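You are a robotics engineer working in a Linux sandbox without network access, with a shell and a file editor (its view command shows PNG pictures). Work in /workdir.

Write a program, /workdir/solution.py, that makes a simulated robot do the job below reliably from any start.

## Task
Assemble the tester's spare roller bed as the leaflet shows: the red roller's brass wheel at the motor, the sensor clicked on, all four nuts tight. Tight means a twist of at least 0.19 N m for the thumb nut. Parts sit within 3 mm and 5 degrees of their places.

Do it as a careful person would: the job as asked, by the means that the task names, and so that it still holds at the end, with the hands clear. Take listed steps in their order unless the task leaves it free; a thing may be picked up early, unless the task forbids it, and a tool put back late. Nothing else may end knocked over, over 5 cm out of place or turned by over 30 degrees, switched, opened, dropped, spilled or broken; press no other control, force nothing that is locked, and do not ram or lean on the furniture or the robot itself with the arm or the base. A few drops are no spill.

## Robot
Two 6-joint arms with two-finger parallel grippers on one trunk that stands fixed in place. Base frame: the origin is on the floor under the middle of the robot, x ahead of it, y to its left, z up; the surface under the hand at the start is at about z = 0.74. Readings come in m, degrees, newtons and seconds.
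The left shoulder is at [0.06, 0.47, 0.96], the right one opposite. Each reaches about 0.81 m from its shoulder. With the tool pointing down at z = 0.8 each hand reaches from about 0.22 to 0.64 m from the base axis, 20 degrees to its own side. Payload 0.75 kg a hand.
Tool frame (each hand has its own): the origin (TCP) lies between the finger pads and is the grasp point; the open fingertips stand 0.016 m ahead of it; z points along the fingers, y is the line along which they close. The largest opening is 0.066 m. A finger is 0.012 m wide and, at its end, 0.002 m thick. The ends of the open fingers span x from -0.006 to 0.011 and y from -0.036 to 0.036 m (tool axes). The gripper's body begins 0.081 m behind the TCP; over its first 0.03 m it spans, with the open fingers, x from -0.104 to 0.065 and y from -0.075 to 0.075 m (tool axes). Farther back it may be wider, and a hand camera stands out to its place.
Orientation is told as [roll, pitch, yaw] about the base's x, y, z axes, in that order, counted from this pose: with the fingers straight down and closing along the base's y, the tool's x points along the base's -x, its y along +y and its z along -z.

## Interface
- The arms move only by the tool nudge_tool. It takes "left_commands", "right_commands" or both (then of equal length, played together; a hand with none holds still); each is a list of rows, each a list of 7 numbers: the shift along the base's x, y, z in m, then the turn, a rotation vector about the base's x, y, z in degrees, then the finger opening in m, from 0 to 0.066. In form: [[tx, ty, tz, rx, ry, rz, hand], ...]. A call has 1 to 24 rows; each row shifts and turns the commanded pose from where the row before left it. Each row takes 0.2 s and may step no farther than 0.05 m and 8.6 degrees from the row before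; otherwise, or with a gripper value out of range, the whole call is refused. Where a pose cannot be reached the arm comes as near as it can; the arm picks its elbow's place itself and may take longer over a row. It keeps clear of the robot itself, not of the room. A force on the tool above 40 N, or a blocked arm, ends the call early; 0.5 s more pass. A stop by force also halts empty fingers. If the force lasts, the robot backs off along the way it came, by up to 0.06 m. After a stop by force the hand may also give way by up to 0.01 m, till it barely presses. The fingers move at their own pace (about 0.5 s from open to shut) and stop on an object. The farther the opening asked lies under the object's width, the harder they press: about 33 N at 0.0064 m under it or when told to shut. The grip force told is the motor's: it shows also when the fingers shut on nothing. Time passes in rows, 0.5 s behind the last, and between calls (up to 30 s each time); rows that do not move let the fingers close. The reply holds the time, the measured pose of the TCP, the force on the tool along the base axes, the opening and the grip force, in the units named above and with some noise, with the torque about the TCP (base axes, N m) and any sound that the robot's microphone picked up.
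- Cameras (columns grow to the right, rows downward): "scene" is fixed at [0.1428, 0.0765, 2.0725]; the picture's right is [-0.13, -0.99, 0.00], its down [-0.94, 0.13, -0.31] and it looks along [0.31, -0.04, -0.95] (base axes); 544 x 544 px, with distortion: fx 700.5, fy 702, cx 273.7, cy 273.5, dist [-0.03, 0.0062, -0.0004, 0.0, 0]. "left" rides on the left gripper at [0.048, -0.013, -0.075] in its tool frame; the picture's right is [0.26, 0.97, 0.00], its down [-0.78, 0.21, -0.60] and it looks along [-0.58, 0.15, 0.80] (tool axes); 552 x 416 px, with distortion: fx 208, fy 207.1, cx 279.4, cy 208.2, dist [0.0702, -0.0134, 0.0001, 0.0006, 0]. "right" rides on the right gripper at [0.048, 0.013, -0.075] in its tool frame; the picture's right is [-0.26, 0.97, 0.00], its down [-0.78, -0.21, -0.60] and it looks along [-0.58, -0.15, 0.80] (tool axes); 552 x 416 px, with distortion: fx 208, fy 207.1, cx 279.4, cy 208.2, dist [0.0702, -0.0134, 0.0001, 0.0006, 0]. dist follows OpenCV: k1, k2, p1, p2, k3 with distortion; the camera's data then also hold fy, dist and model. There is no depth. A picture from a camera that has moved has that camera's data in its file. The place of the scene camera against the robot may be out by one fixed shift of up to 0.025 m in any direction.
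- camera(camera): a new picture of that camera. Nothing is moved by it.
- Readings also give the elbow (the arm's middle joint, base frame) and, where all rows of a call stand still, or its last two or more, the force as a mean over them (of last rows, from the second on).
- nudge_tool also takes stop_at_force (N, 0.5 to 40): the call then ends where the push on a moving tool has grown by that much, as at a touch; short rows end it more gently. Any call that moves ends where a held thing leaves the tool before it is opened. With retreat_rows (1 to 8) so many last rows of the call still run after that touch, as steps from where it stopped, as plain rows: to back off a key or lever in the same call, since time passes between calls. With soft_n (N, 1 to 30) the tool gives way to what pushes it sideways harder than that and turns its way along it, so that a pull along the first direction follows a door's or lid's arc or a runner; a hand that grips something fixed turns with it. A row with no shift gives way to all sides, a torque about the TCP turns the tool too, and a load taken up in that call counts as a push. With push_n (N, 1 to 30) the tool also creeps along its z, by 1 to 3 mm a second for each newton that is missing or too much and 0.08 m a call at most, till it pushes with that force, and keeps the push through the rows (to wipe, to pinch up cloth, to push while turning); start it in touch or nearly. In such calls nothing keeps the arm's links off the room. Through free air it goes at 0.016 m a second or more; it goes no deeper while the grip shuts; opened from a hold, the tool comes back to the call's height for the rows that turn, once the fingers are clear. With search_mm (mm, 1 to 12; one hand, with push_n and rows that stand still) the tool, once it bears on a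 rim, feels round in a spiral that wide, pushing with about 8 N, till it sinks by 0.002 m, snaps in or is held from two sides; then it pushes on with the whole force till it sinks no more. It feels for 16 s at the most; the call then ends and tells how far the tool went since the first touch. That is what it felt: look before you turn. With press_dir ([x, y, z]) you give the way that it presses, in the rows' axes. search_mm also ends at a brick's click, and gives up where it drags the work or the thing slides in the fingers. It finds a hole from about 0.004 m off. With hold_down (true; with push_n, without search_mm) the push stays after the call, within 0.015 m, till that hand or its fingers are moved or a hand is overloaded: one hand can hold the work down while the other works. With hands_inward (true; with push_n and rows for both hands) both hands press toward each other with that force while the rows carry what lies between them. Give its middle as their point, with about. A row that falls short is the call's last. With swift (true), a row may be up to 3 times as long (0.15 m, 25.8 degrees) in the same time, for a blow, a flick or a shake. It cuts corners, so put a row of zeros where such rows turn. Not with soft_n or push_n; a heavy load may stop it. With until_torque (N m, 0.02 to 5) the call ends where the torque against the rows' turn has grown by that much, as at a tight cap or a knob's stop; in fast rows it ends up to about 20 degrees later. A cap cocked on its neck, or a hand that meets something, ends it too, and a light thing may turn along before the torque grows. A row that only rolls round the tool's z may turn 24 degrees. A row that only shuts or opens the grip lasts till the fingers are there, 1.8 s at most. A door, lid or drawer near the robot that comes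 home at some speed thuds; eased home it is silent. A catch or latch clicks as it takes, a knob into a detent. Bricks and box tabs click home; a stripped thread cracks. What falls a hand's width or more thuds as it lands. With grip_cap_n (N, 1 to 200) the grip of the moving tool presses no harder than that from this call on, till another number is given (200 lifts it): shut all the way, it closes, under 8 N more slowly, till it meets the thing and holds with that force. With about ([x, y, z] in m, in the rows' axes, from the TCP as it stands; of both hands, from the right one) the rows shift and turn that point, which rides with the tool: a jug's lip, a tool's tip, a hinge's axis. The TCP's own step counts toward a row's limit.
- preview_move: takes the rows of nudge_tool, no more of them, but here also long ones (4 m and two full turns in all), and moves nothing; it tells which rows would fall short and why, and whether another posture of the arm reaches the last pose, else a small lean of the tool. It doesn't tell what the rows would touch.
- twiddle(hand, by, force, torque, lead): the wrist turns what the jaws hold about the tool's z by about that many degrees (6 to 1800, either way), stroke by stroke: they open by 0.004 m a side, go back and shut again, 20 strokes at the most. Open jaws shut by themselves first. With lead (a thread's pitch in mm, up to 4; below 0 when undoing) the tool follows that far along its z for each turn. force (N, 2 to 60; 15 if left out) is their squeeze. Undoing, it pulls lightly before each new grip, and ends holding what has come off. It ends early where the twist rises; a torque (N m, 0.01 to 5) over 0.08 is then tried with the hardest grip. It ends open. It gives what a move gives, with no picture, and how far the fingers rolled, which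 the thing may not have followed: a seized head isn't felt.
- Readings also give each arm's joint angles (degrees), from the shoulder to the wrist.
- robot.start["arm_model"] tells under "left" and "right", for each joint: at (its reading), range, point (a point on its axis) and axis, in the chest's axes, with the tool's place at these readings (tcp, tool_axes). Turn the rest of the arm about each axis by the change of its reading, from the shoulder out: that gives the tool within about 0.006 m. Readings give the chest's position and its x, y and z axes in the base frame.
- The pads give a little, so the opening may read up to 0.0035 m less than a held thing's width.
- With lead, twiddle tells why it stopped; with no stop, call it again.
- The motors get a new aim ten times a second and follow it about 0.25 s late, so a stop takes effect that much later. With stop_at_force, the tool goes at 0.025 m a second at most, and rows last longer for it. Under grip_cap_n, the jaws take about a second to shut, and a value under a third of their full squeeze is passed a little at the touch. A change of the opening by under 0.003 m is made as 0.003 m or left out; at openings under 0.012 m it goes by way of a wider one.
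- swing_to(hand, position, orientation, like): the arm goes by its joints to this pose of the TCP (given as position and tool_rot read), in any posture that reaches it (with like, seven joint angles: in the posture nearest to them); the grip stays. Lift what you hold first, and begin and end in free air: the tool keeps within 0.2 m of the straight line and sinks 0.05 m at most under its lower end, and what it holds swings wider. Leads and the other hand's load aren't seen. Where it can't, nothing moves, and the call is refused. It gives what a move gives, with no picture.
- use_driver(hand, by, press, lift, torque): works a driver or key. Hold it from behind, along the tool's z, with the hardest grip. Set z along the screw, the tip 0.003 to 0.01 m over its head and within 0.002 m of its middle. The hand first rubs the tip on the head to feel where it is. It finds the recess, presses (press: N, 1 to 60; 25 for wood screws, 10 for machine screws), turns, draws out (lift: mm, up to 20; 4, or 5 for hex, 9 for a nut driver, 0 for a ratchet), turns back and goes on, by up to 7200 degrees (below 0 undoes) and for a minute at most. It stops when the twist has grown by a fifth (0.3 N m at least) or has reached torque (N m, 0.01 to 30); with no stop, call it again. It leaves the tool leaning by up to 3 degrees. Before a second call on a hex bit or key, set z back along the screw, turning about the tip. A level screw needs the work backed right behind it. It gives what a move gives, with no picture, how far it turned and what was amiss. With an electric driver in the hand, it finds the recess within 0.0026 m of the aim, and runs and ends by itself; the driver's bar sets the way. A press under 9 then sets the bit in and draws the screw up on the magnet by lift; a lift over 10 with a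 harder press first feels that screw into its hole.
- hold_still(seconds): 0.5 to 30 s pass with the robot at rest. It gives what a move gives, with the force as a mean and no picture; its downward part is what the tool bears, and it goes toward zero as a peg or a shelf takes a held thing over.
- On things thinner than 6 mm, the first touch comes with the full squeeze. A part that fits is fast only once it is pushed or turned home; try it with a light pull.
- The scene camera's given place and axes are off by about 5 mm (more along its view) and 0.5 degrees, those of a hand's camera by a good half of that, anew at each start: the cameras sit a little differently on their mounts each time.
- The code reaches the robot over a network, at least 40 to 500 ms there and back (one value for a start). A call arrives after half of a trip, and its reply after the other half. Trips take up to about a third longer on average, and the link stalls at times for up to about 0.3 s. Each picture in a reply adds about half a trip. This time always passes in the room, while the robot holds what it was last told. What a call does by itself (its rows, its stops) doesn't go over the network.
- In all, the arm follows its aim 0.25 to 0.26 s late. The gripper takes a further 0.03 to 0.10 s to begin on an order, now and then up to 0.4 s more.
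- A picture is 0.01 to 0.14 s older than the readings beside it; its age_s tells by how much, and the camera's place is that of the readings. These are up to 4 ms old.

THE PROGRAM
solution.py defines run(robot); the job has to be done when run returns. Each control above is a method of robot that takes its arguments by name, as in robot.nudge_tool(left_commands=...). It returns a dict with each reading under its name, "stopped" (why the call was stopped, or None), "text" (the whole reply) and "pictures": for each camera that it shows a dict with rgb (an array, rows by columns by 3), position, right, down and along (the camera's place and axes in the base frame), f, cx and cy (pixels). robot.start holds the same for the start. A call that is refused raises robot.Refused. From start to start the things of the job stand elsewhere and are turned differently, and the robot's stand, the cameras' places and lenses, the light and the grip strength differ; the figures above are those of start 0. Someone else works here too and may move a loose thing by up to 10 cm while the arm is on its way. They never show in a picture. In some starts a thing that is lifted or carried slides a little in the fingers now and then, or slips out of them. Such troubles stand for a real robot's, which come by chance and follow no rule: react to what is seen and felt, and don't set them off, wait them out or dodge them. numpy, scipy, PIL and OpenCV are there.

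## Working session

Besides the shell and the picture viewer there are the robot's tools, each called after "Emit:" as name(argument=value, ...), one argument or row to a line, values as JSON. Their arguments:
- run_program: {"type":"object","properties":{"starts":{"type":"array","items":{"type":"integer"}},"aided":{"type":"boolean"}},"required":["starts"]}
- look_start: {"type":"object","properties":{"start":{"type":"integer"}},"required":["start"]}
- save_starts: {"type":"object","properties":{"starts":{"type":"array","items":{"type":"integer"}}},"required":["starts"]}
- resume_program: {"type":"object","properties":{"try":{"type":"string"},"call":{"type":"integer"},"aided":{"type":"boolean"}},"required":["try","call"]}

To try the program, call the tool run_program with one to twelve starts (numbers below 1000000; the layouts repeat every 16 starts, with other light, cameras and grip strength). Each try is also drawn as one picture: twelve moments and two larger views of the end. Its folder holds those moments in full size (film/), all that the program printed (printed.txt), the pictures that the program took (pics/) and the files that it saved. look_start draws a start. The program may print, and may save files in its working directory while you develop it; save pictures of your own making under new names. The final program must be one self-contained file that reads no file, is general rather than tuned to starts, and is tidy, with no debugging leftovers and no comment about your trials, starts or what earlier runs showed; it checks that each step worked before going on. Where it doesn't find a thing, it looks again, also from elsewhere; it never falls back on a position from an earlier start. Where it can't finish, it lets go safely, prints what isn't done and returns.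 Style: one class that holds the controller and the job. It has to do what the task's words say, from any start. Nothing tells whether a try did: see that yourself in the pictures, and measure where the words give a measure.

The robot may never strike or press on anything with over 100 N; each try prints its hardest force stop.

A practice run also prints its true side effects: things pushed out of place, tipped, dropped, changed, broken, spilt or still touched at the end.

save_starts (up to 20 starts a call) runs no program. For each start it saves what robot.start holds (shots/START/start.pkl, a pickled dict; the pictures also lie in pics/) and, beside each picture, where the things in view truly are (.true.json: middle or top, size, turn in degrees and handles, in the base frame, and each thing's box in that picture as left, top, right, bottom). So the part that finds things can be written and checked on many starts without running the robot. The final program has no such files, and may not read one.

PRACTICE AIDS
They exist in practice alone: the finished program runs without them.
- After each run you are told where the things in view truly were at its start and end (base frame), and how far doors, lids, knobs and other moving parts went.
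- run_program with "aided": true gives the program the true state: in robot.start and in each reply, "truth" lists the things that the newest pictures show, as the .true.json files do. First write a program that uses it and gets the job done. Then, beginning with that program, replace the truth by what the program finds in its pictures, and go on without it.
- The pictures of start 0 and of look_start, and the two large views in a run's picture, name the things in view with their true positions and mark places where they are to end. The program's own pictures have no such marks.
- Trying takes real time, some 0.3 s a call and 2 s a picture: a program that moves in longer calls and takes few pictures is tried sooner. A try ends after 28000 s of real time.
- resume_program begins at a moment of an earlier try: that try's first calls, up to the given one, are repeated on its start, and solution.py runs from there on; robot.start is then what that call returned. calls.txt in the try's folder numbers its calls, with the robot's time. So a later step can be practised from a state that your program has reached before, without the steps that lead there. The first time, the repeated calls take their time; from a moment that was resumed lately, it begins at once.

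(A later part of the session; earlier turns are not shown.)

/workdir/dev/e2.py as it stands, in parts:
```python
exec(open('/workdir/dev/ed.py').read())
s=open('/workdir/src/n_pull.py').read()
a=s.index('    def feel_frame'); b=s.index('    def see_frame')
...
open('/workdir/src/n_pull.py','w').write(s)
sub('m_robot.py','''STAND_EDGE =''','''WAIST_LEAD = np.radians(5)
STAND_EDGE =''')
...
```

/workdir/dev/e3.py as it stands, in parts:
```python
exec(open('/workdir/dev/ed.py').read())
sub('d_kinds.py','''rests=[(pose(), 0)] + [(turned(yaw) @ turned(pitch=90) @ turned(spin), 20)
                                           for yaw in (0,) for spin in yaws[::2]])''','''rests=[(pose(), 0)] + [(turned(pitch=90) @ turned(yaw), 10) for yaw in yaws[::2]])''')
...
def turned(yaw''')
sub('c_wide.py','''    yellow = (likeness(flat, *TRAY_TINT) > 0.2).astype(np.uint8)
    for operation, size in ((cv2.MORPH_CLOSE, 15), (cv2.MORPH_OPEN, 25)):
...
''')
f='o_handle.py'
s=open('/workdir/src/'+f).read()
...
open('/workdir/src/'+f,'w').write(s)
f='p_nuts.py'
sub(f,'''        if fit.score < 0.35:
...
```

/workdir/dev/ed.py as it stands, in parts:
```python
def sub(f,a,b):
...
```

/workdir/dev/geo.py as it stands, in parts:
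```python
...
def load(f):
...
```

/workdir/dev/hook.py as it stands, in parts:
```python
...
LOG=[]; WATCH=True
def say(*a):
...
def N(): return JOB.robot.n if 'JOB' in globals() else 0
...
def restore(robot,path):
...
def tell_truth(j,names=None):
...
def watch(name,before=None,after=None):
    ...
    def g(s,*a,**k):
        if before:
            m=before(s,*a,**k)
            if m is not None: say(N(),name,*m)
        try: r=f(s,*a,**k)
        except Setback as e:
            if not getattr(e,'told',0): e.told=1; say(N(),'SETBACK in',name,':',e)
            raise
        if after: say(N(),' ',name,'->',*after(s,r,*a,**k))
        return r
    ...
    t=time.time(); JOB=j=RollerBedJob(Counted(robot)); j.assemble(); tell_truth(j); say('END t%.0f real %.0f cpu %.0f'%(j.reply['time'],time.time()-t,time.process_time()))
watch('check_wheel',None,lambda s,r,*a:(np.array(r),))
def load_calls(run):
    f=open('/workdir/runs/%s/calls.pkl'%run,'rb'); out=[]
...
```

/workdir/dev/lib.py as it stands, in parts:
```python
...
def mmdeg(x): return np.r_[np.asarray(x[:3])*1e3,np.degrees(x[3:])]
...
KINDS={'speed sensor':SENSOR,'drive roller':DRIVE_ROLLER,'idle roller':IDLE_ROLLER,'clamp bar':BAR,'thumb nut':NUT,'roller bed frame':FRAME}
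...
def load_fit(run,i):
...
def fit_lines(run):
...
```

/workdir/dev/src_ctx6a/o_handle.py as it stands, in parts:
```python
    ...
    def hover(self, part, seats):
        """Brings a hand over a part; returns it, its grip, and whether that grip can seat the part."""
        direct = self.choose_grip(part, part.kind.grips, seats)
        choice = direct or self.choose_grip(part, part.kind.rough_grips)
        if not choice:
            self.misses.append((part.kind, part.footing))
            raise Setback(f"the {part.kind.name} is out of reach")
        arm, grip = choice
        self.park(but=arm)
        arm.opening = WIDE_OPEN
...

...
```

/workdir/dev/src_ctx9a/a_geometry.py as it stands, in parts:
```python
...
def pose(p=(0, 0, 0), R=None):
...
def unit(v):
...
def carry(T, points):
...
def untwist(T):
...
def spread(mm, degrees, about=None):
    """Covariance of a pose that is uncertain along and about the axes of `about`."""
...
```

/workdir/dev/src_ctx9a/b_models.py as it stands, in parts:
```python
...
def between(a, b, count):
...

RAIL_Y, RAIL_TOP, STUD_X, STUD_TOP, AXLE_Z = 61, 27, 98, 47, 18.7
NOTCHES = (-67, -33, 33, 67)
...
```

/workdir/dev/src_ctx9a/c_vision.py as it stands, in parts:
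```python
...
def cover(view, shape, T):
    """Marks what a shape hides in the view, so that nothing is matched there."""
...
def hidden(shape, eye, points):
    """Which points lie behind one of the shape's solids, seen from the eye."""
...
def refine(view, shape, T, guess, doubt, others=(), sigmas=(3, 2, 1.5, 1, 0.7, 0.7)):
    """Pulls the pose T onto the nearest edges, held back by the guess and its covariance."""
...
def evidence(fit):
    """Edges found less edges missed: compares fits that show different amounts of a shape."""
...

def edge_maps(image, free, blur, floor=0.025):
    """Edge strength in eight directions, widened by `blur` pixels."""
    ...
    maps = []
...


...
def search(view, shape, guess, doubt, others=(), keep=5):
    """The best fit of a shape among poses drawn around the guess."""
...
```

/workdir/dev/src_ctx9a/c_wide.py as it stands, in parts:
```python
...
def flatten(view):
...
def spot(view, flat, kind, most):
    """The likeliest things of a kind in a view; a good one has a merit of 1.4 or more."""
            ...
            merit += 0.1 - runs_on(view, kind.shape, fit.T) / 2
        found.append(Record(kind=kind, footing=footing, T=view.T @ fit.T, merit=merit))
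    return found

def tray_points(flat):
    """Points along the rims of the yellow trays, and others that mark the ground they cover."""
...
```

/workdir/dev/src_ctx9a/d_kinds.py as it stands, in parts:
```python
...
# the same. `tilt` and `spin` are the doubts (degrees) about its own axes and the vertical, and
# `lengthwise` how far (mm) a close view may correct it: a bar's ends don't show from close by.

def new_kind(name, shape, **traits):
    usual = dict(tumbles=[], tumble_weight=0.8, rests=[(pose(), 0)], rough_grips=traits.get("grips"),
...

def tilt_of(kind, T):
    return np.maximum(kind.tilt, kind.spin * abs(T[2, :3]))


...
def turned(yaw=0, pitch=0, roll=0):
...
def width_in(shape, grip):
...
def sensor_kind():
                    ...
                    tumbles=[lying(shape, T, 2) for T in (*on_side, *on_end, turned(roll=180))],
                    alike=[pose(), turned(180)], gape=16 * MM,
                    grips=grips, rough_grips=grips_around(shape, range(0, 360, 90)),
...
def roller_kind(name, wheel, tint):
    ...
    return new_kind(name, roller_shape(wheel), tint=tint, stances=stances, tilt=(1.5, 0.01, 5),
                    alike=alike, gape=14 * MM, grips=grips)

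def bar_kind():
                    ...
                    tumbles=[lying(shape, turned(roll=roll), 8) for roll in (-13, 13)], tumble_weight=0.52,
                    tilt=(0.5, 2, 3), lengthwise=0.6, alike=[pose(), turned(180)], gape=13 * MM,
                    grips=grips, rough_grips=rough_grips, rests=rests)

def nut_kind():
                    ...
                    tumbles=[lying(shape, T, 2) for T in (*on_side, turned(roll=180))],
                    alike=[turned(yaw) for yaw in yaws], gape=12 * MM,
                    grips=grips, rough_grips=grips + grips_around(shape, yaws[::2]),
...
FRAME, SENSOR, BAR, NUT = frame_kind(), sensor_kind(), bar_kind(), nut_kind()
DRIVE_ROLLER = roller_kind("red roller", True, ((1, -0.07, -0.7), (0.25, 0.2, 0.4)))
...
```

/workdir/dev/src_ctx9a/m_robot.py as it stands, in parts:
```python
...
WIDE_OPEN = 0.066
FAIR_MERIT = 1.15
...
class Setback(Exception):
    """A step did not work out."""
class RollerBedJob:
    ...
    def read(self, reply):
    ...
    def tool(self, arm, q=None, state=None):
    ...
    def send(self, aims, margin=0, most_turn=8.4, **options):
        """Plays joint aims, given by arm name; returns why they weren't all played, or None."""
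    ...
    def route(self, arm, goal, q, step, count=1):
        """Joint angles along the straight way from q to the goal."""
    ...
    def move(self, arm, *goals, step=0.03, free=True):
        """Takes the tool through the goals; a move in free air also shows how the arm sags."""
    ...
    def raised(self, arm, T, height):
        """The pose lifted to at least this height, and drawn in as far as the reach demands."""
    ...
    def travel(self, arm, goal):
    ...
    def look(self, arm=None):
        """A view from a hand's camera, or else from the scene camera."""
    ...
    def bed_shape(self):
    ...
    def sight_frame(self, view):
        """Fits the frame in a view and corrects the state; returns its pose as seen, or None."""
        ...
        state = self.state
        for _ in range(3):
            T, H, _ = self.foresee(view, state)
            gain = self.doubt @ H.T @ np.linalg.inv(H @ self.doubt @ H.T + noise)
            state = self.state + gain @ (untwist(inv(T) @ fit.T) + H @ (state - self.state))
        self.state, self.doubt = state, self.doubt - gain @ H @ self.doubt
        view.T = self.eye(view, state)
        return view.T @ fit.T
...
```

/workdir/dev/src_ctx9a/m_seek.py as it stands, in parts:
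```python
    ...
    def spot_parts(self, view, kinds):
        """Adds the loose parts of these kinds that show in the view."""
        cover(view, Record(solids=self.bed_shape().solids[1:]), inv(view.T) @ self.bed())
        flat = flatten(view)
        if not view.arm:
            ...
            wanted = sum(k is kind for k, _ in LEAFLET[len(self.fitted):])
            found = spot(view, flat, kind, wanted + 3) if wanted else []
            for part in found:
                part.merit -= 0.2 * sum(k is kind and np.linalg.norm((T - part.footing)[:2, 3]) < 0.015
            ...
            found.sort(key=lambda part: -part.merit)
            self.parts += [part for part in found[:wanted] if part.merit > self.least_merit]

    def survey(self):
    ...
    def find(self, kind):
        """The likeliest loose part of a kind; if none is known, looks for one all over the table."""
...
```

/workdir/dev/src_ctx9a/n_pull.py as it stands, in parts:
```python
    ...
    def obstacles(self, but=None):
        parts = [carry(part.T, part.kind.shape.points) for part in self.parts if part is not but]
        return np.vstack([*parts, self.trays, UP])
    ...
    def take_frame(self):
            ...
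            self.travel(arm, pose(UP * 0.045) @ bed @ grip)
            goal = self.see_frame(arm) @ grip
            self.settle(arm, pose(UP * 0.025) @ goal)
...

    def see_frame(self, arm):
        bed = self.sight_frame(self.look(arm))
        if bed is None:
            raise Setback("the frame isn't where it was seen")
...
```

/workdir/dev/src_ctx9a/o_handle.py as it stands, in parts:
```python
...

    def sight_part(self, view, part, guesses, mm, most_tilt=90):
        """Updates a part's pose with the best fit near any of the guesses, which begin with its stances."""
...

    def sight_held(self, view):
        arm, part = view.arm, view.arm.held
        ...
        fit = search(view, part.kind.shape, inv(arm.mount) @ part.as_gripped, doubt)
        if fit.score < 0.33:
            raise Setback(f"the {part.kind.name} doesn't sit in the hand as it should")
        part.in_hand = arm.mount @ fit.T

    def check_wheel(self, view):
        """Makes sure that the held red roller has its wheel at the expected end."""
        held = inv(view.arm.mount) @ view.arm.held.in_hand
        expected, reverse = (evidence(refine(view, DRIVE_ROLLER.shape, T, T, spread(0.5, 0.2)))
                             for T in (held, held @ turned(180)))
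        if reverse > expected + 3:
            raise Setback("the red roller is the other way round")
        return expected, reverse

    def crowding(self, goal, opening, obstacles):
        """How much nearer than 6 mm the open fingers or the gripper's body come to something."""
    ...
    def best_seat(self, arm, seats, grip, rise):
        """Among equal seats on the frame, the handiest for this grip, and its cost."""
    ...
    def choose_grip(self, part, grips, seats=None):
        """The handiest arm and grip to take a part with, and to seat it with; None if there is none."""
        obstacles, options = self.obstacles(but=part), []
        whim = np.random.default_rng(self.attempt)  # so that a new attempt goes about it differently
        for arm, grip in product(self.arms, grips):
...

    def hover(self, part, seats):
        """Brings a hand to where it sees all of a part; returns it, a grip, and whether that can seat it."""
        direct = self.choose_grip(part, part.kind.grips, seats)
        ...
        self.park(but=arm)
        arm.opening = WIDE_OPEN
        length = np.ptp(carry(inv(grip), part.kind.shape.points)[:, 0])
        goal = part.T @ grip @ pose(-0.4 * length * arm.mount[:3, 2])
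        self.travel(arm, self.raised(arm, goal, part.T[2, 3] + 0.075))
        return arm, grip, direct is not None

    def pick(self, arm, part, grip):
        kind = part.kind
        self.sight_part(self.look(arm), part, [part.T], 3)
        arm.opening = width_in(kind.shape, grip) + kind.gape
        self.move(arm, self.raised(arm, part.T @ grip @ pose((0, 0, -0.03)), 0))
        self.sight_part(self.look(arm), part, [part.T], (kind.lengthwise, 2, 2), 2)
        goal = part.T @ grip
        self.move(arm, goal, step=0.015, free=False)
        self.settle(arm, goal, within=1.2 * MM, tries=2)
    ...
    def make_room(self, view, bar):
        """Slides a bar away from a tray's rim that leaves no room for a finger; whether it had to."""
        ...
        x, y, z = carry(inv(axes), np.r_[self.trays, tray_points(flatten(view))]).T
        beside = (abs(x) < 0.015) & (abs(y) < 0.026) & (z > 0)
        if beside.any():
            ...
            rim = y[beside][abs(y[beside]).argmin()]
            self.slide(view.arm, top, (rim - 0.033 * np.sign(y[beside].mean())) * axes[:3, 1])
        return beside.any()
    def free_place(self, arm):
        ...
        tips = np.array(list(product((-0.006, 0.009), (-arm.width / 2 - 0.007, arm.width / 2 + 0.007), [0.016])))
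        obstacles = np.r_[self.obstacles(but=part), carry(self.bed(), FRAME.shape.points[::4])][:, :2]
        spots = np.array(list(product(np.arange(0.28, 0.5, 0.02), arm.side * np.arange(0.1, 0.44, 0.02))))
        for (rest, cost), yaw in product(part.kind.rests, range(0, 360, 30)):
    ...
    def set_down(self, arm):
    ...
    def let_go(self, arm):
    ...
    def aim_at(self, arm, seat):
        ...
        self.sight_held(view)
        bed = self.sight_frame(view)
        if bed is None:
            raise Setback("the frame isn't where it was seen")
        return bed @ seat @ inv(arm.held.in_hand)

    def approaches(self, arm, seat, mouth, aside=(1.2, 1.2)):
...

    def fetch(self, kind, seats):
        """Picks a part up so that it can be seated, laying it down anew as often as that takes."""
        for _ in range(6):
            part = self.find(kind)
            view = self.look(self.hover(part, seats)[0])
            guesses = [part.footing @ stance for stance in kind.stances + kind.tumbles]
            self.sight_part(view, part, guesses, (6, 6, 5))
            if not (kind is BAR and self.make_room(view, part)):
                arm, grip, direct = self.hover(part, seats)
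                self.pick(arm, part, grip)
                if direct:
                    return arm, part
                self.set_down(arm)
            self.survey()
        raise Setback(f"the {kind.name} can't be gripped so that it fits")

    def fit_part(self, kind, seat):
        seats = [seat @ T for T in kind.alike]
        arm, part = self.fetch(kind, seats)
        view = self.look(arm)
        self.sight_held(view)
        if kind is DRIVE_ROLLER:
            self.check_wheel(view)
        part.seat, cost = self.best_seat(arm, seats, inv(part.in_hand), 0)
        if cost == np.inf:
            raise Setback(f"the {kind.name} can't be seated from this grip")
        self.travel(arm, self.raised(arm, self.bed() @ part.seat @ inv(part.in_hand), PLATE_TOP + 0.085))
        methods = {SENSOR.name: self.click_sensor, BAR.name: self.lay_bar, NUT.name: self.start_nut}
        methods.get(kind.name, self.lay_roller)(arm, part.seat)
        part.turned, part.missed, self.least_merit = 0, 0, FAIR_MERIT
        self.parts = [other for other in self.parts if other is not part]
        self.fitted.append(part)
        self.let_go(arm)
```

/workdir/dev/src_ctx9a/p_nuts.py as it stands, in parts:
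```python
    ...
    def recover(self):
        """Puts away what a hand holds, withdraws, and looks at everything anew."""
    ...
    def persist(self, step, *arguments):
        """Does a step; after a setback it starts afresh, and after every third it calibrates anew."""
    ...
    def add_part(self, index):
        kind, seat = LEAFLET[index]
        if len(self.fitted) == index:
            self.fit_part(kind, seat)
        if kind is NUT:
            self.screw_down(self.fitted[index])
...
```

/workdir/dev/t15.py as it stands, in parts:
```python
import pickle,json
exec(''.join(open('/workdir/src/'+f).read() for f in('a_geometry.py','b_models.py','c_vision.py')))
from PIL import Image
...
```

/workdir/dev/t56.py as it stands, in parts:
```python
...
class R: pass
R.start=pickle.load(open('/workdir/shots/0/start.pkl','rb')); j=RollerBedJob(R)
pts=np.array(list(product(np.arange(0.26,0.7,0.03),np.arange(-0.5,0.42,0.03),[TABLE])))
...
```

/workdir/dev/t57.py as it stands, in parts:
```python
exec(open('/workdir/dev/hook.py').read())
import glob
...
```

```bash
cd /workdir; cat > /tmp/e1.py <<'E'
exec(open('/workdir/dev/ed.py').read())
sub('c_vision.py','''def edge_maps(''','''def slid_along(view, shape, fit):
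    """A clearly better fit of a long shape further along its length, or else None."""
    size = np.ptp(shape.points, axis=0)
    if size.max() < 0.1:
        return None
    axis = np.eye(3)[size.argmax()]
    slid = [fit.T @ pose(axis * shift * MM) for shift in range(-100, 101, 10) if shift]
    best = max((refine(view, shape, T, T, spread(1 + 2 * axis, 0.7)) for T in slid), key=evidence)
    moved = np.linalg.norm((best.T - fit.T)[:3, 3]) > 7 * MM
    return best if moved and evidence(best) > evidence(fit) + 5 else None


def edge_maps(''')
sub('d_kinds.py','''def tilt_of(kind, T):
    return np.maximum(kind.tilt, kind.spin * abs(T[2, :3]))
''','''def tilt_of(kind, T, slack=1):
    return np.maximum(np.multiply(kind.tilt, slack).clip(0, 10), kind.spin * abs(T[2, :3]))
''')
sub('d_kinds.py','''alike=[pose(), turned(180)], gape=16 * MM,''','''alike=[pose(), turned(180)], gape=16 * MM, leeway=6 * MM,''')
sub('d_kinds.py','''alike=alike, gape=14 * MM, grips''','''alike=alike, gape=14 * MM, leeway=9 * MM, grips''')
sub('d_kinds.py','''                    tilt=(0.5, 2, 3), lengthwise=0.6, alike=[pose(), turned(180)], gape=13 * MM,
                    grips=grips,''','''                    tilt=(0.5, 2, 3), lengthwise=0.6, alike=[pose(), turned(180)],
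                    gape=13 * MM, leeway=5 * MM, grips=grips,''')
sub('d_kinds.py','''for yaw in yaws], gape=12 * MM,''','''for yaw in yaws], gape=12 * MM, leeway=4 * MM,''')
sub('d_kinds.py','''how far (mm) a close view may correct it: a bar's ends don't show from close by.
''','''how far (mm) a close view may correct it: a bar's ends don't show from close by.
# The fingers open by `gape` more than its width, and may come down `leeway` off its middle.
''')
sub('c_wide.py','''Record(kind=kind, footing=footing, T=view.T @ fit.T, merit=merit)''','''Record(kind=kind, footing=footing, lifts=[pose()], T=view.T @ fit.T, merit=merit)''')
sub('b_models.py','''RAIL_Y, RAIL_TOP,''','''def surface(shape, T):
    """Points on the edges of a shape at T, and along the tops of its rods."""
    return np.vstack([carry(T, shape.points)]
                     + [carry(T, spine) + UP * radius for spine, _, radius in shape.rods])


RAIL_Y, RAIL_TOP,''')
sub('m_robot.py','''        """Adds the loose parts of these kinds that show in the view."""
        cover(view, Record(solids=self.bed_shape().solids[1:]), inv(view.T) @ self.bed())
''','''        """Adds the loose parts of these kinds that show; after a setback also those on the frame."""
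        if not self.attempt:
            cover(view, Record(solids=self.bed_shape().solids[1:]), inv(view.T) @ self.bed())
''')
sub('m_robot.py','''            found = spot(view, flat, kind, wanted + 3) if wanted else []
''','''            found = spot(view, flat, kind, wanted + (8 if self.attempt else 3)) if wanted else []
            found = [part for part in found if not self.belongs_to_bed(view, part)]
''')
sub('m_robot.py','''            self.parts += [part for part in found[:wanted] if part.merit > self.least_merit]
''','''            for part in found[:wanted]:
                if part.merit > self.least_merit:
                    self.note(part, view.T[:3, 3] - part.T[:3, 3])

    def belongs_to_bed(self, view, part):
        """Whether what was spotted is in fact a fitted part or a rail."""
        rails = [(0, y * MM, RAIL_TOP * MM) for y in (-RAIL_Y, RAIL_Y)]
        places = carry(inv(view.T) @ self.bed(), rails + [other.seat[:3, 3] for other in self.fitted])
        sight = unit(carry(inv(view.T), part.T[:3, 3]))
        return np.linalg.norm(np.cross(places, sight), axis=1).min() < 0.012

    def note(self, part, sight):
        """Lists a loose part. One on the frame comes first, and may lie at any height along the sight."""
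        x, y, _ = carry(inv(self.bed()), part.T[:3, 3]) / MM
        if abs(x) > 125 or abs(y - 18) > 107:
            self.parts.append(part)
        else:
            part.lifts = [pose(sight / sight[2] * height * MM) for height in range(0, 53, 13)]
            part.T = part.lifts[2] @ part.footing @ part.kind.stances[0]
            self.parts.insert(0, part)
''')
s=open('/workdir/src/o_handle.py').read()
a=s.index('    def sight_part('); b=s.index('    def sight_held(')
s=s[:a]+'''    def fit_loose(self, view, part, T, doubt):
        """Fits a loose part near the pose T; a fit that lies within the bed counts for nothing."""
        others = [(other.kind.shape, inv(T) @ other.T) for other in self.parts
                  if other is not part and np.linalg.norm((other.T - part.T)[:3, 3]) < 0.12]
        fit = search(view, part.kind.shape, inv(view.T) @ T, doubt, others)
        solid, eye = part.kind.shape.solids[0], inv(self.bed()) @ view.T
        core = carry(eye @ fit.T, between(solid.min(0), solid.max(0), 9)[2:-2])
        if hidden(self.bed_shape(), eye[:3, 3], core).mean() > 0.5:
            fit.score = fit.support = 0
        return fit

    def accept(self, view, part, fit):
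        """Takes a loose part's pose from a fit; False if it lies further along than was thought."""
        if fit.score < 0.35 or fit.support < 15:
            self.misses.append((part.kind, part.footing))
            raise Setback(f"the {part.kind.name} isn't where it was seen")
        slid = slid_along(view, part.kind.shape, fit)
        part.T = view.T @ (slid or fit).T
        if slid:
            part.footing = pose((part.T - view.T @ fit.T)[:3, 3] * (1, 1, 0)) @ part.footing
        return not slid

    def size_up(self, view, part):
        """Finds out which way a spotted part lies: level if that fits well, or else aslant."""
        kind, options = part.kind, []
        ways = [(T, 1) for T in kind.stances] + [(T, kind.tumble_weight) for T in kind.tumbles]
        for slack, trust in ((1, 1), (6, 0.85)):
            for lift, (stance, weight) in product(part.lifts, ways):
                T = lift @ part.footing @ stance
                fit = self.fit_loose(view, part, T, spread((6, 6, 5), tilt_of(kind, T, slack)))
                options.append((trust * weight * evidence(fit), fit))
            best = max(options, key=lambda option: option[0])[1]
            if best.score > 0.6 and len(part.lifts) == 1:
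                break
        return self.accept(view, part, best)

    def sight_part(self, view, part, mm, most_tilt=90):
        doubt = spread(mm, tilt_of(part.kind, part.T).clip(0, most_tilt))
        if not self.accept(view, part, self.fit_loose(view, part, part.T, doubt)):
            raise Setback(f"the {part.kind.name} has moved")

'''+s[b:]
open('/workdir/src/o_handle.py','w').write(s)
sub('o_handle.py','''        if fit.score < 0.33:
            raise Setback(f"the {part.kind.name} doesn't sit in the hand as it should")
        part.in_hand = arm.mount @ fit.T
''','''        if fit.score < 0.33:
            raise Setback(f"the {part.kind.name} doesn't sit in the hand as it should")
        part.in_hand = arm.mount @ fit.T
        return fit
''')
sub('o_handle.py','''    def check_wheel(self, view):
        """Makes sure that the held red roller has its wheel at the expected end."""
        held = inv(view.arm.mount) @ view.arm.held.in_hand
        expected, reverse = (evidence(refine(view, DRIVE_ROLLER.shape, T, T, spread(0.5, 0.2)))
                             for T in (held, held @ turned(180)))
        if reverse > expected + 3:
            raise Setback("the red roller is the other way round")
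        return expected, reverse
''','''    def check_grip(self, arm):
        """Makes sure that a long part is held by its middle, and the brass wheel is at the expected end."""
        view, part = self.look(arm), arm.held
        fit = self.sight_held(view)
        slid = slid_along(view, part.kind.shape, fit)
        if slid:
            part.in_hand = arm.mount @ slid.T
            raise Setback(f"the {part.kind.name} isn't held by its middle")
        if part.kind is DRIVE_ROLLER:
            expected, reverse = (evidence(refine(view, part.kind.shape, T, T, spread(0.5, 0.2)))
                                 for T in (fit.T, fit.T @ turned(180)))
            if reverse > expected + 3:
                raise Setback("the red roller is the other way round")
''')
sub('o_handle.py','''        obstacles, options = self.obstacles(but=part), []
        whim''','''        obstacles, options = self.surroundings(part), []
        whim''')
sub('o_handle.py','''    def crowding(''','''    def surroundings(self, part):
        return np.r_[self.obstacles(but=part), surface(self.bed_shape(), self.bed())[::2]]

    def crowding(''')
sub('o_handle.py','''        obstacles = np.r_[self.obstacles(but=part), carry(self.bed(), FRAME.shape.points[::4])][:, :2]
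''','''        obstacles = self.surroundings(part)[:, :2]
''')
sub('n_pull.py','''carry(part.T, part.kind.shape.points) for''','''surface(part.kind.shape, part.T) for''')
sub('o_handle.py','''    def hover(self, part, seats):''','''    def stand_off(self, arm, part, grip):
        """Takes the open hand to where it sees all of a part."""
        arm.opening = WIDE_OPEN
        length = np.ptp(carry(inv(grip), part.kind.shape.points)[:, 0])
        goal = part.T @ grip @ pose(-0.4 * length * arm.mount[:3, 2])
        self.travel(arm, self.raised(arm, goal, part.T[2, 3] + 0.075))

    def hover(self, part, seats):''')
sub('o_handle.py','''Brings a hand to where it sees all of a part; returns it,''','''Brings a hand over a part; returns it,''')
sub('o_handle.py','''        arm.opening = WIDE_OPEN
        length = np.ptp(carry(inv(grip), part.kind.shape.points)[:, 0])
        goal = part.T @ grip @ pose(-0.4 * length * arm.mount[:3, 2])
        self.travel(arm, self.raised(arm, goal, part.T[2, 3] + 0.075))
        return arm, grip, direct is not None
''','''        self.stand_off(arm, part, grip)
        return arm, grip, direct is not None

    def sidestep(self, view, part, grip):
        """After a setback, the grip is shifted if that lets a finger in between the part and a rim."""
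        if not self.attempt:
            return grip
        obstacles = np.r_[self.surroundings(part), tray_points(flatten(view))]
        whims = (2 + 0.7 * self.attempt * np.random.default_rng(self.attempt).random(3)) - (2, 0, 0)
        grips = [grip @ pose((0, side * part.kind.leeway, 0)) for side in (0, -1, 1)]
        costs = [self.crowding(part.T @ G, view.arm.opening, obstacles) for G in grips]
        return grips[np.argmin(costs + whims)]
''')
sub('o_handle.py','''        kind = part.kind
        self.sight_part(self.look(arm), part, [part.T], 3)
        arm.opening = width_in(kind.shape, grip) + kind.gape
        self.move(arm, self.raised(arm, part.T @ grip @ pose((0, 0, -0.03)), 0))
        self.sight_part(self.look(arm), part, [part.T], (kind.lengthwise, 2, 2), 2)
        goal = part.T @ grip
''','''        kind, view = part.kind, self.look(arm)
        self.sight_part(view, part, 3)
        arm.opening = width_in(kind.shape, grip) + kind.gape
        entry = self.sidestep(view, part, grip)
        self.move(arm, self.raised(arm, part.T @ entry @ pose((0, 0, -0.03)), 0))
        self.sight_part(self.look(arm), part, (kind.lengthwise, 2, 2), 2)
        goal = part.T @ entry
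''')
sub('o_handle.py','''(abs(y) < 0.026)''','''(abs(y) < 0.024)''')
sub('o_handle.py','''(rim - 0.033 * np.sign''','''(rim - 0.04 * np.sign''')
s=open('/workdir/src/o_handle.py').read()
a=s.index('    def fetch(')
s=s[:a]+'''    def fetch(self, kind, seats):
        """Picks a part up so that it can be seated, laying it down anew as often as that takes."""
        for turn_no in range(7):
            part = self.find(kind)
            view = self.look(self.hover(part, seats)[0])
            if not self.size_up(view, part):
                continue
            if not (kind is BAR and turn_no < 2 and self.make_room(view, part)):
                arm, grip, direct = self.hover(part, seats)
                self.pick(arm, part, grip)
                if direct:
                    return arm, part
                self.set_down(arm)
            self.survey()
        raise Setback(f"the {kind.name} can't be gripped so that it fits")

    def stays_seated(self, arm, part):
        """Looks from above whether a roller or bar that was let go lies in its seat."""
        part.T = self.bed() @ part.seat
        self.stand_off(arm, part, inv(part.in_hand))
        view = self.look(arm)
        guess = inv(view.T) @ self.see_frame(view) @ part.seat
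        fit = search(view, part.kind.shape, guess, spread(2, part.kind.tilt), [(self.bed_shape(), inv(part.seat))])
        corners = part.kind.shape.solids[0]
        error = np.linalg.norm(carry(fit.T, corners) - carry(guess, corners), axis=1).max()
        return fit.score > 0.45 and error < 6 * MM and not slid_along(view, part.kind.shape, fit)

    def fit_part(self, kind, seat):
        """Fetches a part and seats it; if it doesn't stay there, it is listed as a loose one again."""
        seats = [seat @ T for T in kind.alike]
        arm, part = self.fetch(kind, seats)
        self.check_grip(arm)
        part.seat, cost = self.best_seat(arm, seats, inv(part.in_hand), 0)
        if cost == np.inf:
            raise Setback(f"the {kind.name} can't be seated from this grip")
        self.travel(arm, self.raised(arm, self.bed() @ part.seat @ inv(part.in_hand), PLATE_TOP + 0.085))
        methods = {SENSOR.name: self.click_sensor, BAR.name: self.lay_bar, NUT.name: self.start_nut}
        try:
            methods.get(kind.name, self.lay_roller)(arm, part.seat)
        except Setback:
            if kind is SENSOR or arm.width > 5 * MM:  # else it left the fingers and may be in its seat
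                raise
        self.parts = [other for other in self.parts if other is not part]
        self.let_go(arm)
        if kind in (SENSOR, NUT) or self.stays_seated(arm, part):
            part.turned, part.missed, self.least_merit = 0, 0, FAIR_MERIT
            self.fitted.append(part)
        else:
            part.footing = pose(UP * (TABLE - PLATE_TOP)) @ self.bed() @ pose(seat[:3, 3] * (1, 1, 0))
            self.note(part, UP)
'''
open('/workdir/src/o_handle.py','w').write(s)
sub('o_handle.py','''        bed = self.sight_frame(view)
        if bed is None:
            raise Setback("the frame isn't where it was seen")
        return bed @ seat @ inv(arm.held.in_hand)
''','''        return self.see_frame(view) @ seat @ inv(arm.held.in_hand)
''')
sub('n_pull.py','''    def see_frame(self, arm):
        bed = self.sight_frame(self.look(arm))
''','''    def see_frame(self, view):
        bed = self.sight_frame(view)
''')
sub('n_pull.py','''self.see_frame(arm) @ grip''','''self.see_frame(self.look(arm)) @ grip''')
sub('p_nuts.py','''        if len(self.fitted) == index:
            self.fit_part(kind, seat)
''','''        for _ in range(3):
            if len(self.fitted) == index:
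                self.fit_part(kind, seat)
        if len(self.fitted) == index:
            raise Setback(f"the {kind.name} doesn't stay in its seat")
''')
E
python3 /tmp/e1.py; grep -n "kind in (" src/*
```

```text
Traceback (most recent call last):
  File "/tmp/e1.py", line 38, in <module>
    sub('m_robot.py','''        """Adds the loose parts of these kinds that show in the view."""
    ~~~^^^^^^^^^^^^^^^^^^^^^^^^^^^^^^^^^^^^^^^^^^^^^^^^^^^^^^^^^^^^^^^^^^^^^^^^^^^^^^^^^^^^^^^^^
  File "<string>", line 2, in sub
AssertionError: ('/workdir/src/m_robot.py', '        """Adds the loose parts of these kinds that show in the view."""\n        cover(view, Record(solids=self.bed_shape().solids[1:]), inv(view.T) @ self.bed())\n', 0)
```

```bash
cd /workdir; cp dev/src_ctx9a/* src/; sed -i "s/sub('m_robot.py'/sub('m_seek.py'/; s/if kind in (SENSOR, NUT) or/if kind is SENSOR or kind is NUT or/" /tmp/e1.py; python3 /tmp/e1.py && cat > dev/t60.py <<'E'
exec(open('/workdir/dev/lib.py').read())
# slid_along on all logged fits of loose/held long parts: how often does it fire?
n=0
for d in sorted(glob.glob('/workdir/runs/04[01]_*')):
    run=os.path.basename(d); L=[(c,i,name) for c,i,name,l in fit_lines(run) if i is not None and ('roller' in name or 'bar' in name)]
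    by={}
    for c,i,name in L: by.setdefault(c,[]).append(i)
    for c,ids in by.items():
        F=[load_fit(d,i)+(i,) for i in ids]; v,shape,guess,doubt,others,fit,i=max(F,key=lambda f:evidence(f[5])); n+=1
        s=slid_along(v,shape,fit)
        if s: print(run,c,i,shape.name,'%.2f -> %.2f'%(fit.score,s.score),'%.0f -> %.0f'%(evidence(fit),evidence(s)),mmdeg(untwist(inv(fit.T)@s.T)).round(),flush=True)
print(n)
E
cd /tmp/w; time python3 /workdir/dev/t60.py
```

```text
040_start74 263 93 clamp bar 0.59 -> 0.60 40 -> 46 [-10.  -0.  -1.  -1.  -0.   0.]
040_start77 232 99 clamp bar 0.74 -> 0.77 84 -> 91 [10.  0. -0. -2.  0.  0.]
040_start77 278 120 clamp bar 0.77 -> 0.79 67 -> 73 [-10.  -0.   0.   1.   0.   0.]
041_start77 285 119 clamp bar 0.39 -> 0.73 10 -> 36 [91.  0.  0.  0.  0.  0.]
041_start77 289 120 clamp bar 0.34 -> 0.69 1 -> 25 [82. -0. -0.  0. -0. -0.]
041_start77 294 123 clamp bar 0.40 -> 0.84 9 -> 35 [80.  0.  0. -0. -0.  0.]
041_start80 316 123 clamp bar 0.58 -> 0.86 52 -> 93 [-38.  -0.  -0.   0.  -0.  -0.]
041_start80 318 125 clamp bar 0.39 -> 0.59 12 -> 48 [-32.  -0.  -1.  -0.   0.   0.]
041_start80 320 126 clamp bar 0.54 -> 0.75 33 -> 56 [-32.   0.  -0.  -1.   0.   0.]
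041_start80 334 130 clamp bar 0.57 -> 0.86 50 -> 92 [-38.  -0.  -0.   1.  -0.  -0.]
041_start80 336 132 clamp bar 0.46 -> 0.68 27 -> 65 [-32.  -0.  -0.  -1.   0.   0.]
041_start80 338 133 clamp bar 0.52 -> 0.65 31 -> 43 [-32.   0.   0.  -0.  -0.   0.]
041_start80 343 134 clamp bar 0.36 -> 0.67 3 -> 30 [-37.  -0.  -0.  -0.  -0.   0.]
041_start80 345 135 clamp bar 0.51 -> 0.67 20 -> 31 [-30.  -0.  -0.   0.   0.  -0.]
041_start80 347 137 clamp bar 0.50 -> 0.69 19 -> 33 [-28.  -0.   0.   0.  -0.   0.]
041_start80 357 139 clamp bar 0.58 -> 0.80 25 -> 40 [-31.  -0.   0.   0.  -0.   0.]
041_start80 363 141 clamp bar 0.46 -> 0.70 11 -> 27 [-39.   0.   0.   0.   0.  -0.]
041_start80 381 145 clamp bar 0.53 -> 0.83 20 -> 40 [-32.  -0.  -0.   0.   0.  -0.]
041_start80 383 147 clamp bar 0.51 -> 0.79 19 -> 37 [-31.  -0.  -0.   0.   0.   0.]
041_start80 390 149 clamp bar 0.47 -> 0.63 12 -> 22 [-40.  -0.  -0.  -0.   0.  -0.]
041_start80 392 151 clamp bar 0.24 -> 0.34 -9 -> 1 [-51.   0.  -0.  -0.   0.   0.]
041_start82 270 94 clamp bar 0.53 -> 0.89 31 -> 67 [-42.  -0.  -1.   0.   0.  -0.]
041_start82 272 96 clamp bar 0.46 -> 0.70 29 -> 67 [-30.  -0.  -0.  -0.   0.   0.]
041_start82 274 97 clamp bar 0.64 -> 0.89 48 -> 74 [-32.   0.   0.  -0.   0.  -0.]
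041_start82 280 98 clamp bar 0.40 -> 0.68 7 -> 30 [-31.  -0.  -0.   0.   0.  -0.]
041_start82 284 101 clamp bar 0.44 -> 0.66 11 -> 27 [-37.   0.   0.  -0.   0.  -0.]
1187
real	3m53.187s
user	3m50.307s
sys	0m1.915s
```

```bash
cd /workdir; python3 - <<'E'
exec(open('/workdir/dev/ed.py').read())
sub('c_vision.py','evidence(fit) + 5 else','evidence(fit) + 9 else')
s=open('/workdir/dev/hook.py').read()
s=s.replace("watch('check_wheel',None,lambda s,r,*a:(np.array(r),))\n","")
s+='''
watch('check_grip'); watch('accept',None,lambda s,r,v,p,f:(r,'%.2f'%f.score,p.T[:3,3]*1e3,'tilt %.0f'%np.degrees(np.arccos(min(1,p.T[2,2])))) if not r or len(p.lifts)>1 else ('',))
watch('stays_seated',None,lambda s,r,*a:(r,))
watch('sidestep',None,lambda s,r,v,p,g:('%.0f'%((inv(g)@r)[1,3]*1e3),))
watch('note',lambda s,p,v:None,lambda s,r,p,v:('STRAY',p.kind.name,'%.2f'%p.merit,carry(inv(s.bed()),p.T[:3,3])*1e3) if len(p.lifts)>1 else ('',))
'''
s=s.replace("if after: say(N(),' ',name,'->',*after(s,r,*a,**k))","if after and after(s,r,*a,**k)[0] is not NOTHING: say(N(),' ',name,'->',*after(s,r,*a,**k))").replace("else ('',)","else (NOTHING,)").replace("LOG=[];","NOTHING=object(); LOG=[];")
open('/workdir/dev/hook.py','w').write(s)
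E
cat > dev/x5.py <<'E'
exec(open('/workdir/dev/hook.py').read())
# recovery test: the fingers open by themselves over the frame, for three of the parts; nuts aren't screwed down
_travel=RollerBedJob.travel; DROPS=None
def travel(s,arm,goal):
    global DROPS,RNG
    if DROPS is None:
        RNG=np.random.default_rng(int(abs(s.robot.start['pictures']['scene']['position'][1])*1e4)); DROPS=set(RNG.choice(9,3,replace=False)); say(N(),'DROPS',DROPS)
    i=len(s.fitted)
    if arm.held and i in DROPS and traceback.extract_stack()[-2].name=='fit_part':
        DROPS.discard(i); here=s.tool(arm)
        path=s.route(arm,s.raised(arm,here,TRAVEL_HEIGHT),arm.q,0.04)
        path+=s.route(arm,s.raised(arm,goal,TRAVEL_HEIGHT),path[-1],0.02)
        P=carry(inv(s.bed()),[s.tool(arm,q)[:3,3] for q in path]); k=RNG.choice(np.where((abs(P[:,0])<0.15)&(abs(P[:,1]-0.018)<0.135))[0])+1
        s.send({arm.name:np.array(path[:k])+arm.sag}); arm.opening=arm.width+0.006
        s.send({arm.name:np.array(path[k-1:k])+arm.sag}); say(N(),'SETBACK in INJECTED DROP',arm.held.kind.name,P[k-1]*1e3); s.grip(arm,0)
        s.hold_for=s.robot.hold_still(seconds=1); tell_truth(s,[n for n,kk in KINDS.items() if kk is arm.held.kind][0])
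        raise Setback('dropped')
    return _travel(s,arm,goal)
RollerBedJob.travel=travel
RollerBedJob.screw_down=lambda s,n:None
def assemble(s):
    try:
        s.persist(s.bring_frame_near)
        for d in range(9):
            try: s.persist(s.add_part,d)
            except Setback as e:
                say(N(),'GAVE UP',d,e); s.recover(); break
    except Setback as e: say(N(),'GAVE UP',e)
    s.recover()
RollerBedJob.assemble=assemble
E
echo "exec(open('/workdir/dev/x5.py').read())" > solution.py
cat > dev/t61.py <<'E'
exec(open('/workdir/dev/x5.py').read())
# offline smoke test of the new pieces on logged views
class R: start=pickle.load(open('/workdir/shots/0/start.pkl','rb')); Refused=Exception
d='/workdir/runs/041_start46'; j=restore(R,d+'/ck_136.pkl'); j.attempt=1
for p in j.parts: p.lifts=[pose()]
v,*_=load_fit(d,47); j.parts=[]; t=time.time(); j.spot_parts(v,(SENSOR,DRIVE_ROLLER,IDLE_ROLLER,BAR,NUT)); print(time.time()-t)
v,*_=load_fit(d,48); v.arm=j.left; p=j.find(DRIVE_ROLLER); t=time.time(); print(j.size_up(v,p),time.time()-t); print(p.T)
a,g=j.choose_grip(p,p.kind.grips,[LEAFLET[1][1]]); j.left.opening=0.034; print(j.sidestep(v,p,g))
d='/workdir/runs/041_start79'; j=restore(R,d+'/ck_472.pkl'); j.attempt=1
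for p in j.parts: p.lifts=[pose()]
v,*_=load_fit(d,140); v.arm=j.left; p=j.find(IDLE_ROLLER); print(j.size_up(v,p)); 
a,g=j.choose_grip(p,p.kind.grips,[LEAFLET[4][1]]); j.left.opening=0.034; print((p.T@j.sidestep(v,p,g))[:3,3]-(p.T@g)[:3,3])
E
cd /tmp/w; rm -f log.txt; python3 /workdir/dev/t61.py; cat log.txt | cut -c1-200
```

```text
2.841684579849243
True 1.4764959812164307
[[ 0.26  0.95 -0.19  0.42]
 [-0.97  0.25 -0.07  0.25]
 [-0.02  0.2   0.98  0.76]
 [ 0.    0.    0.    1.  ]]
[[-0.    1.    0.    0.  ]
 [ 1.    0.    0.    0.01]
 [ 0.    0.   -1.    0.01]
 [ 0.    0.    0.    1.  ]]
True
[-0.   -0.01  0.  ]
136   spot_parts -> scene rler(419 255 1.16) iler(554 161 1.29) iler(540 257 1.20) cbar(534 -361 1.48) cbar(613 -385 1.24) tnut(389 -395 1.87) tnut(470 -229 1.73) tnut(448 -281 1.69) tnut(433 -324 1.4
136    fit0 red roller score 0.43 sup 77 [ -4.57  -5.81  -3.02  -2.3    0.   -12.02]
136    fit1 red roller score 0.45 sup 82 [  2.61  -2.01  -2.31   2.52   0.01 -12.1 ]
136    fit2 red roller score 0.62 sup 108 [ -2.84  -2.41   0.25 -10.9    0.    -9.48]
136    fit3 red roller score 0.70 sup 125 [ 2.61  3.04  1.42 11.67 -0.   -9.22]
136   sidestep -> 0
472    fit4 idle roller score 0.80 sup 109 [ 1.63 -1.19 -6.23 -0.28 -0.    0.02]
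472   sidestep -> -9
```

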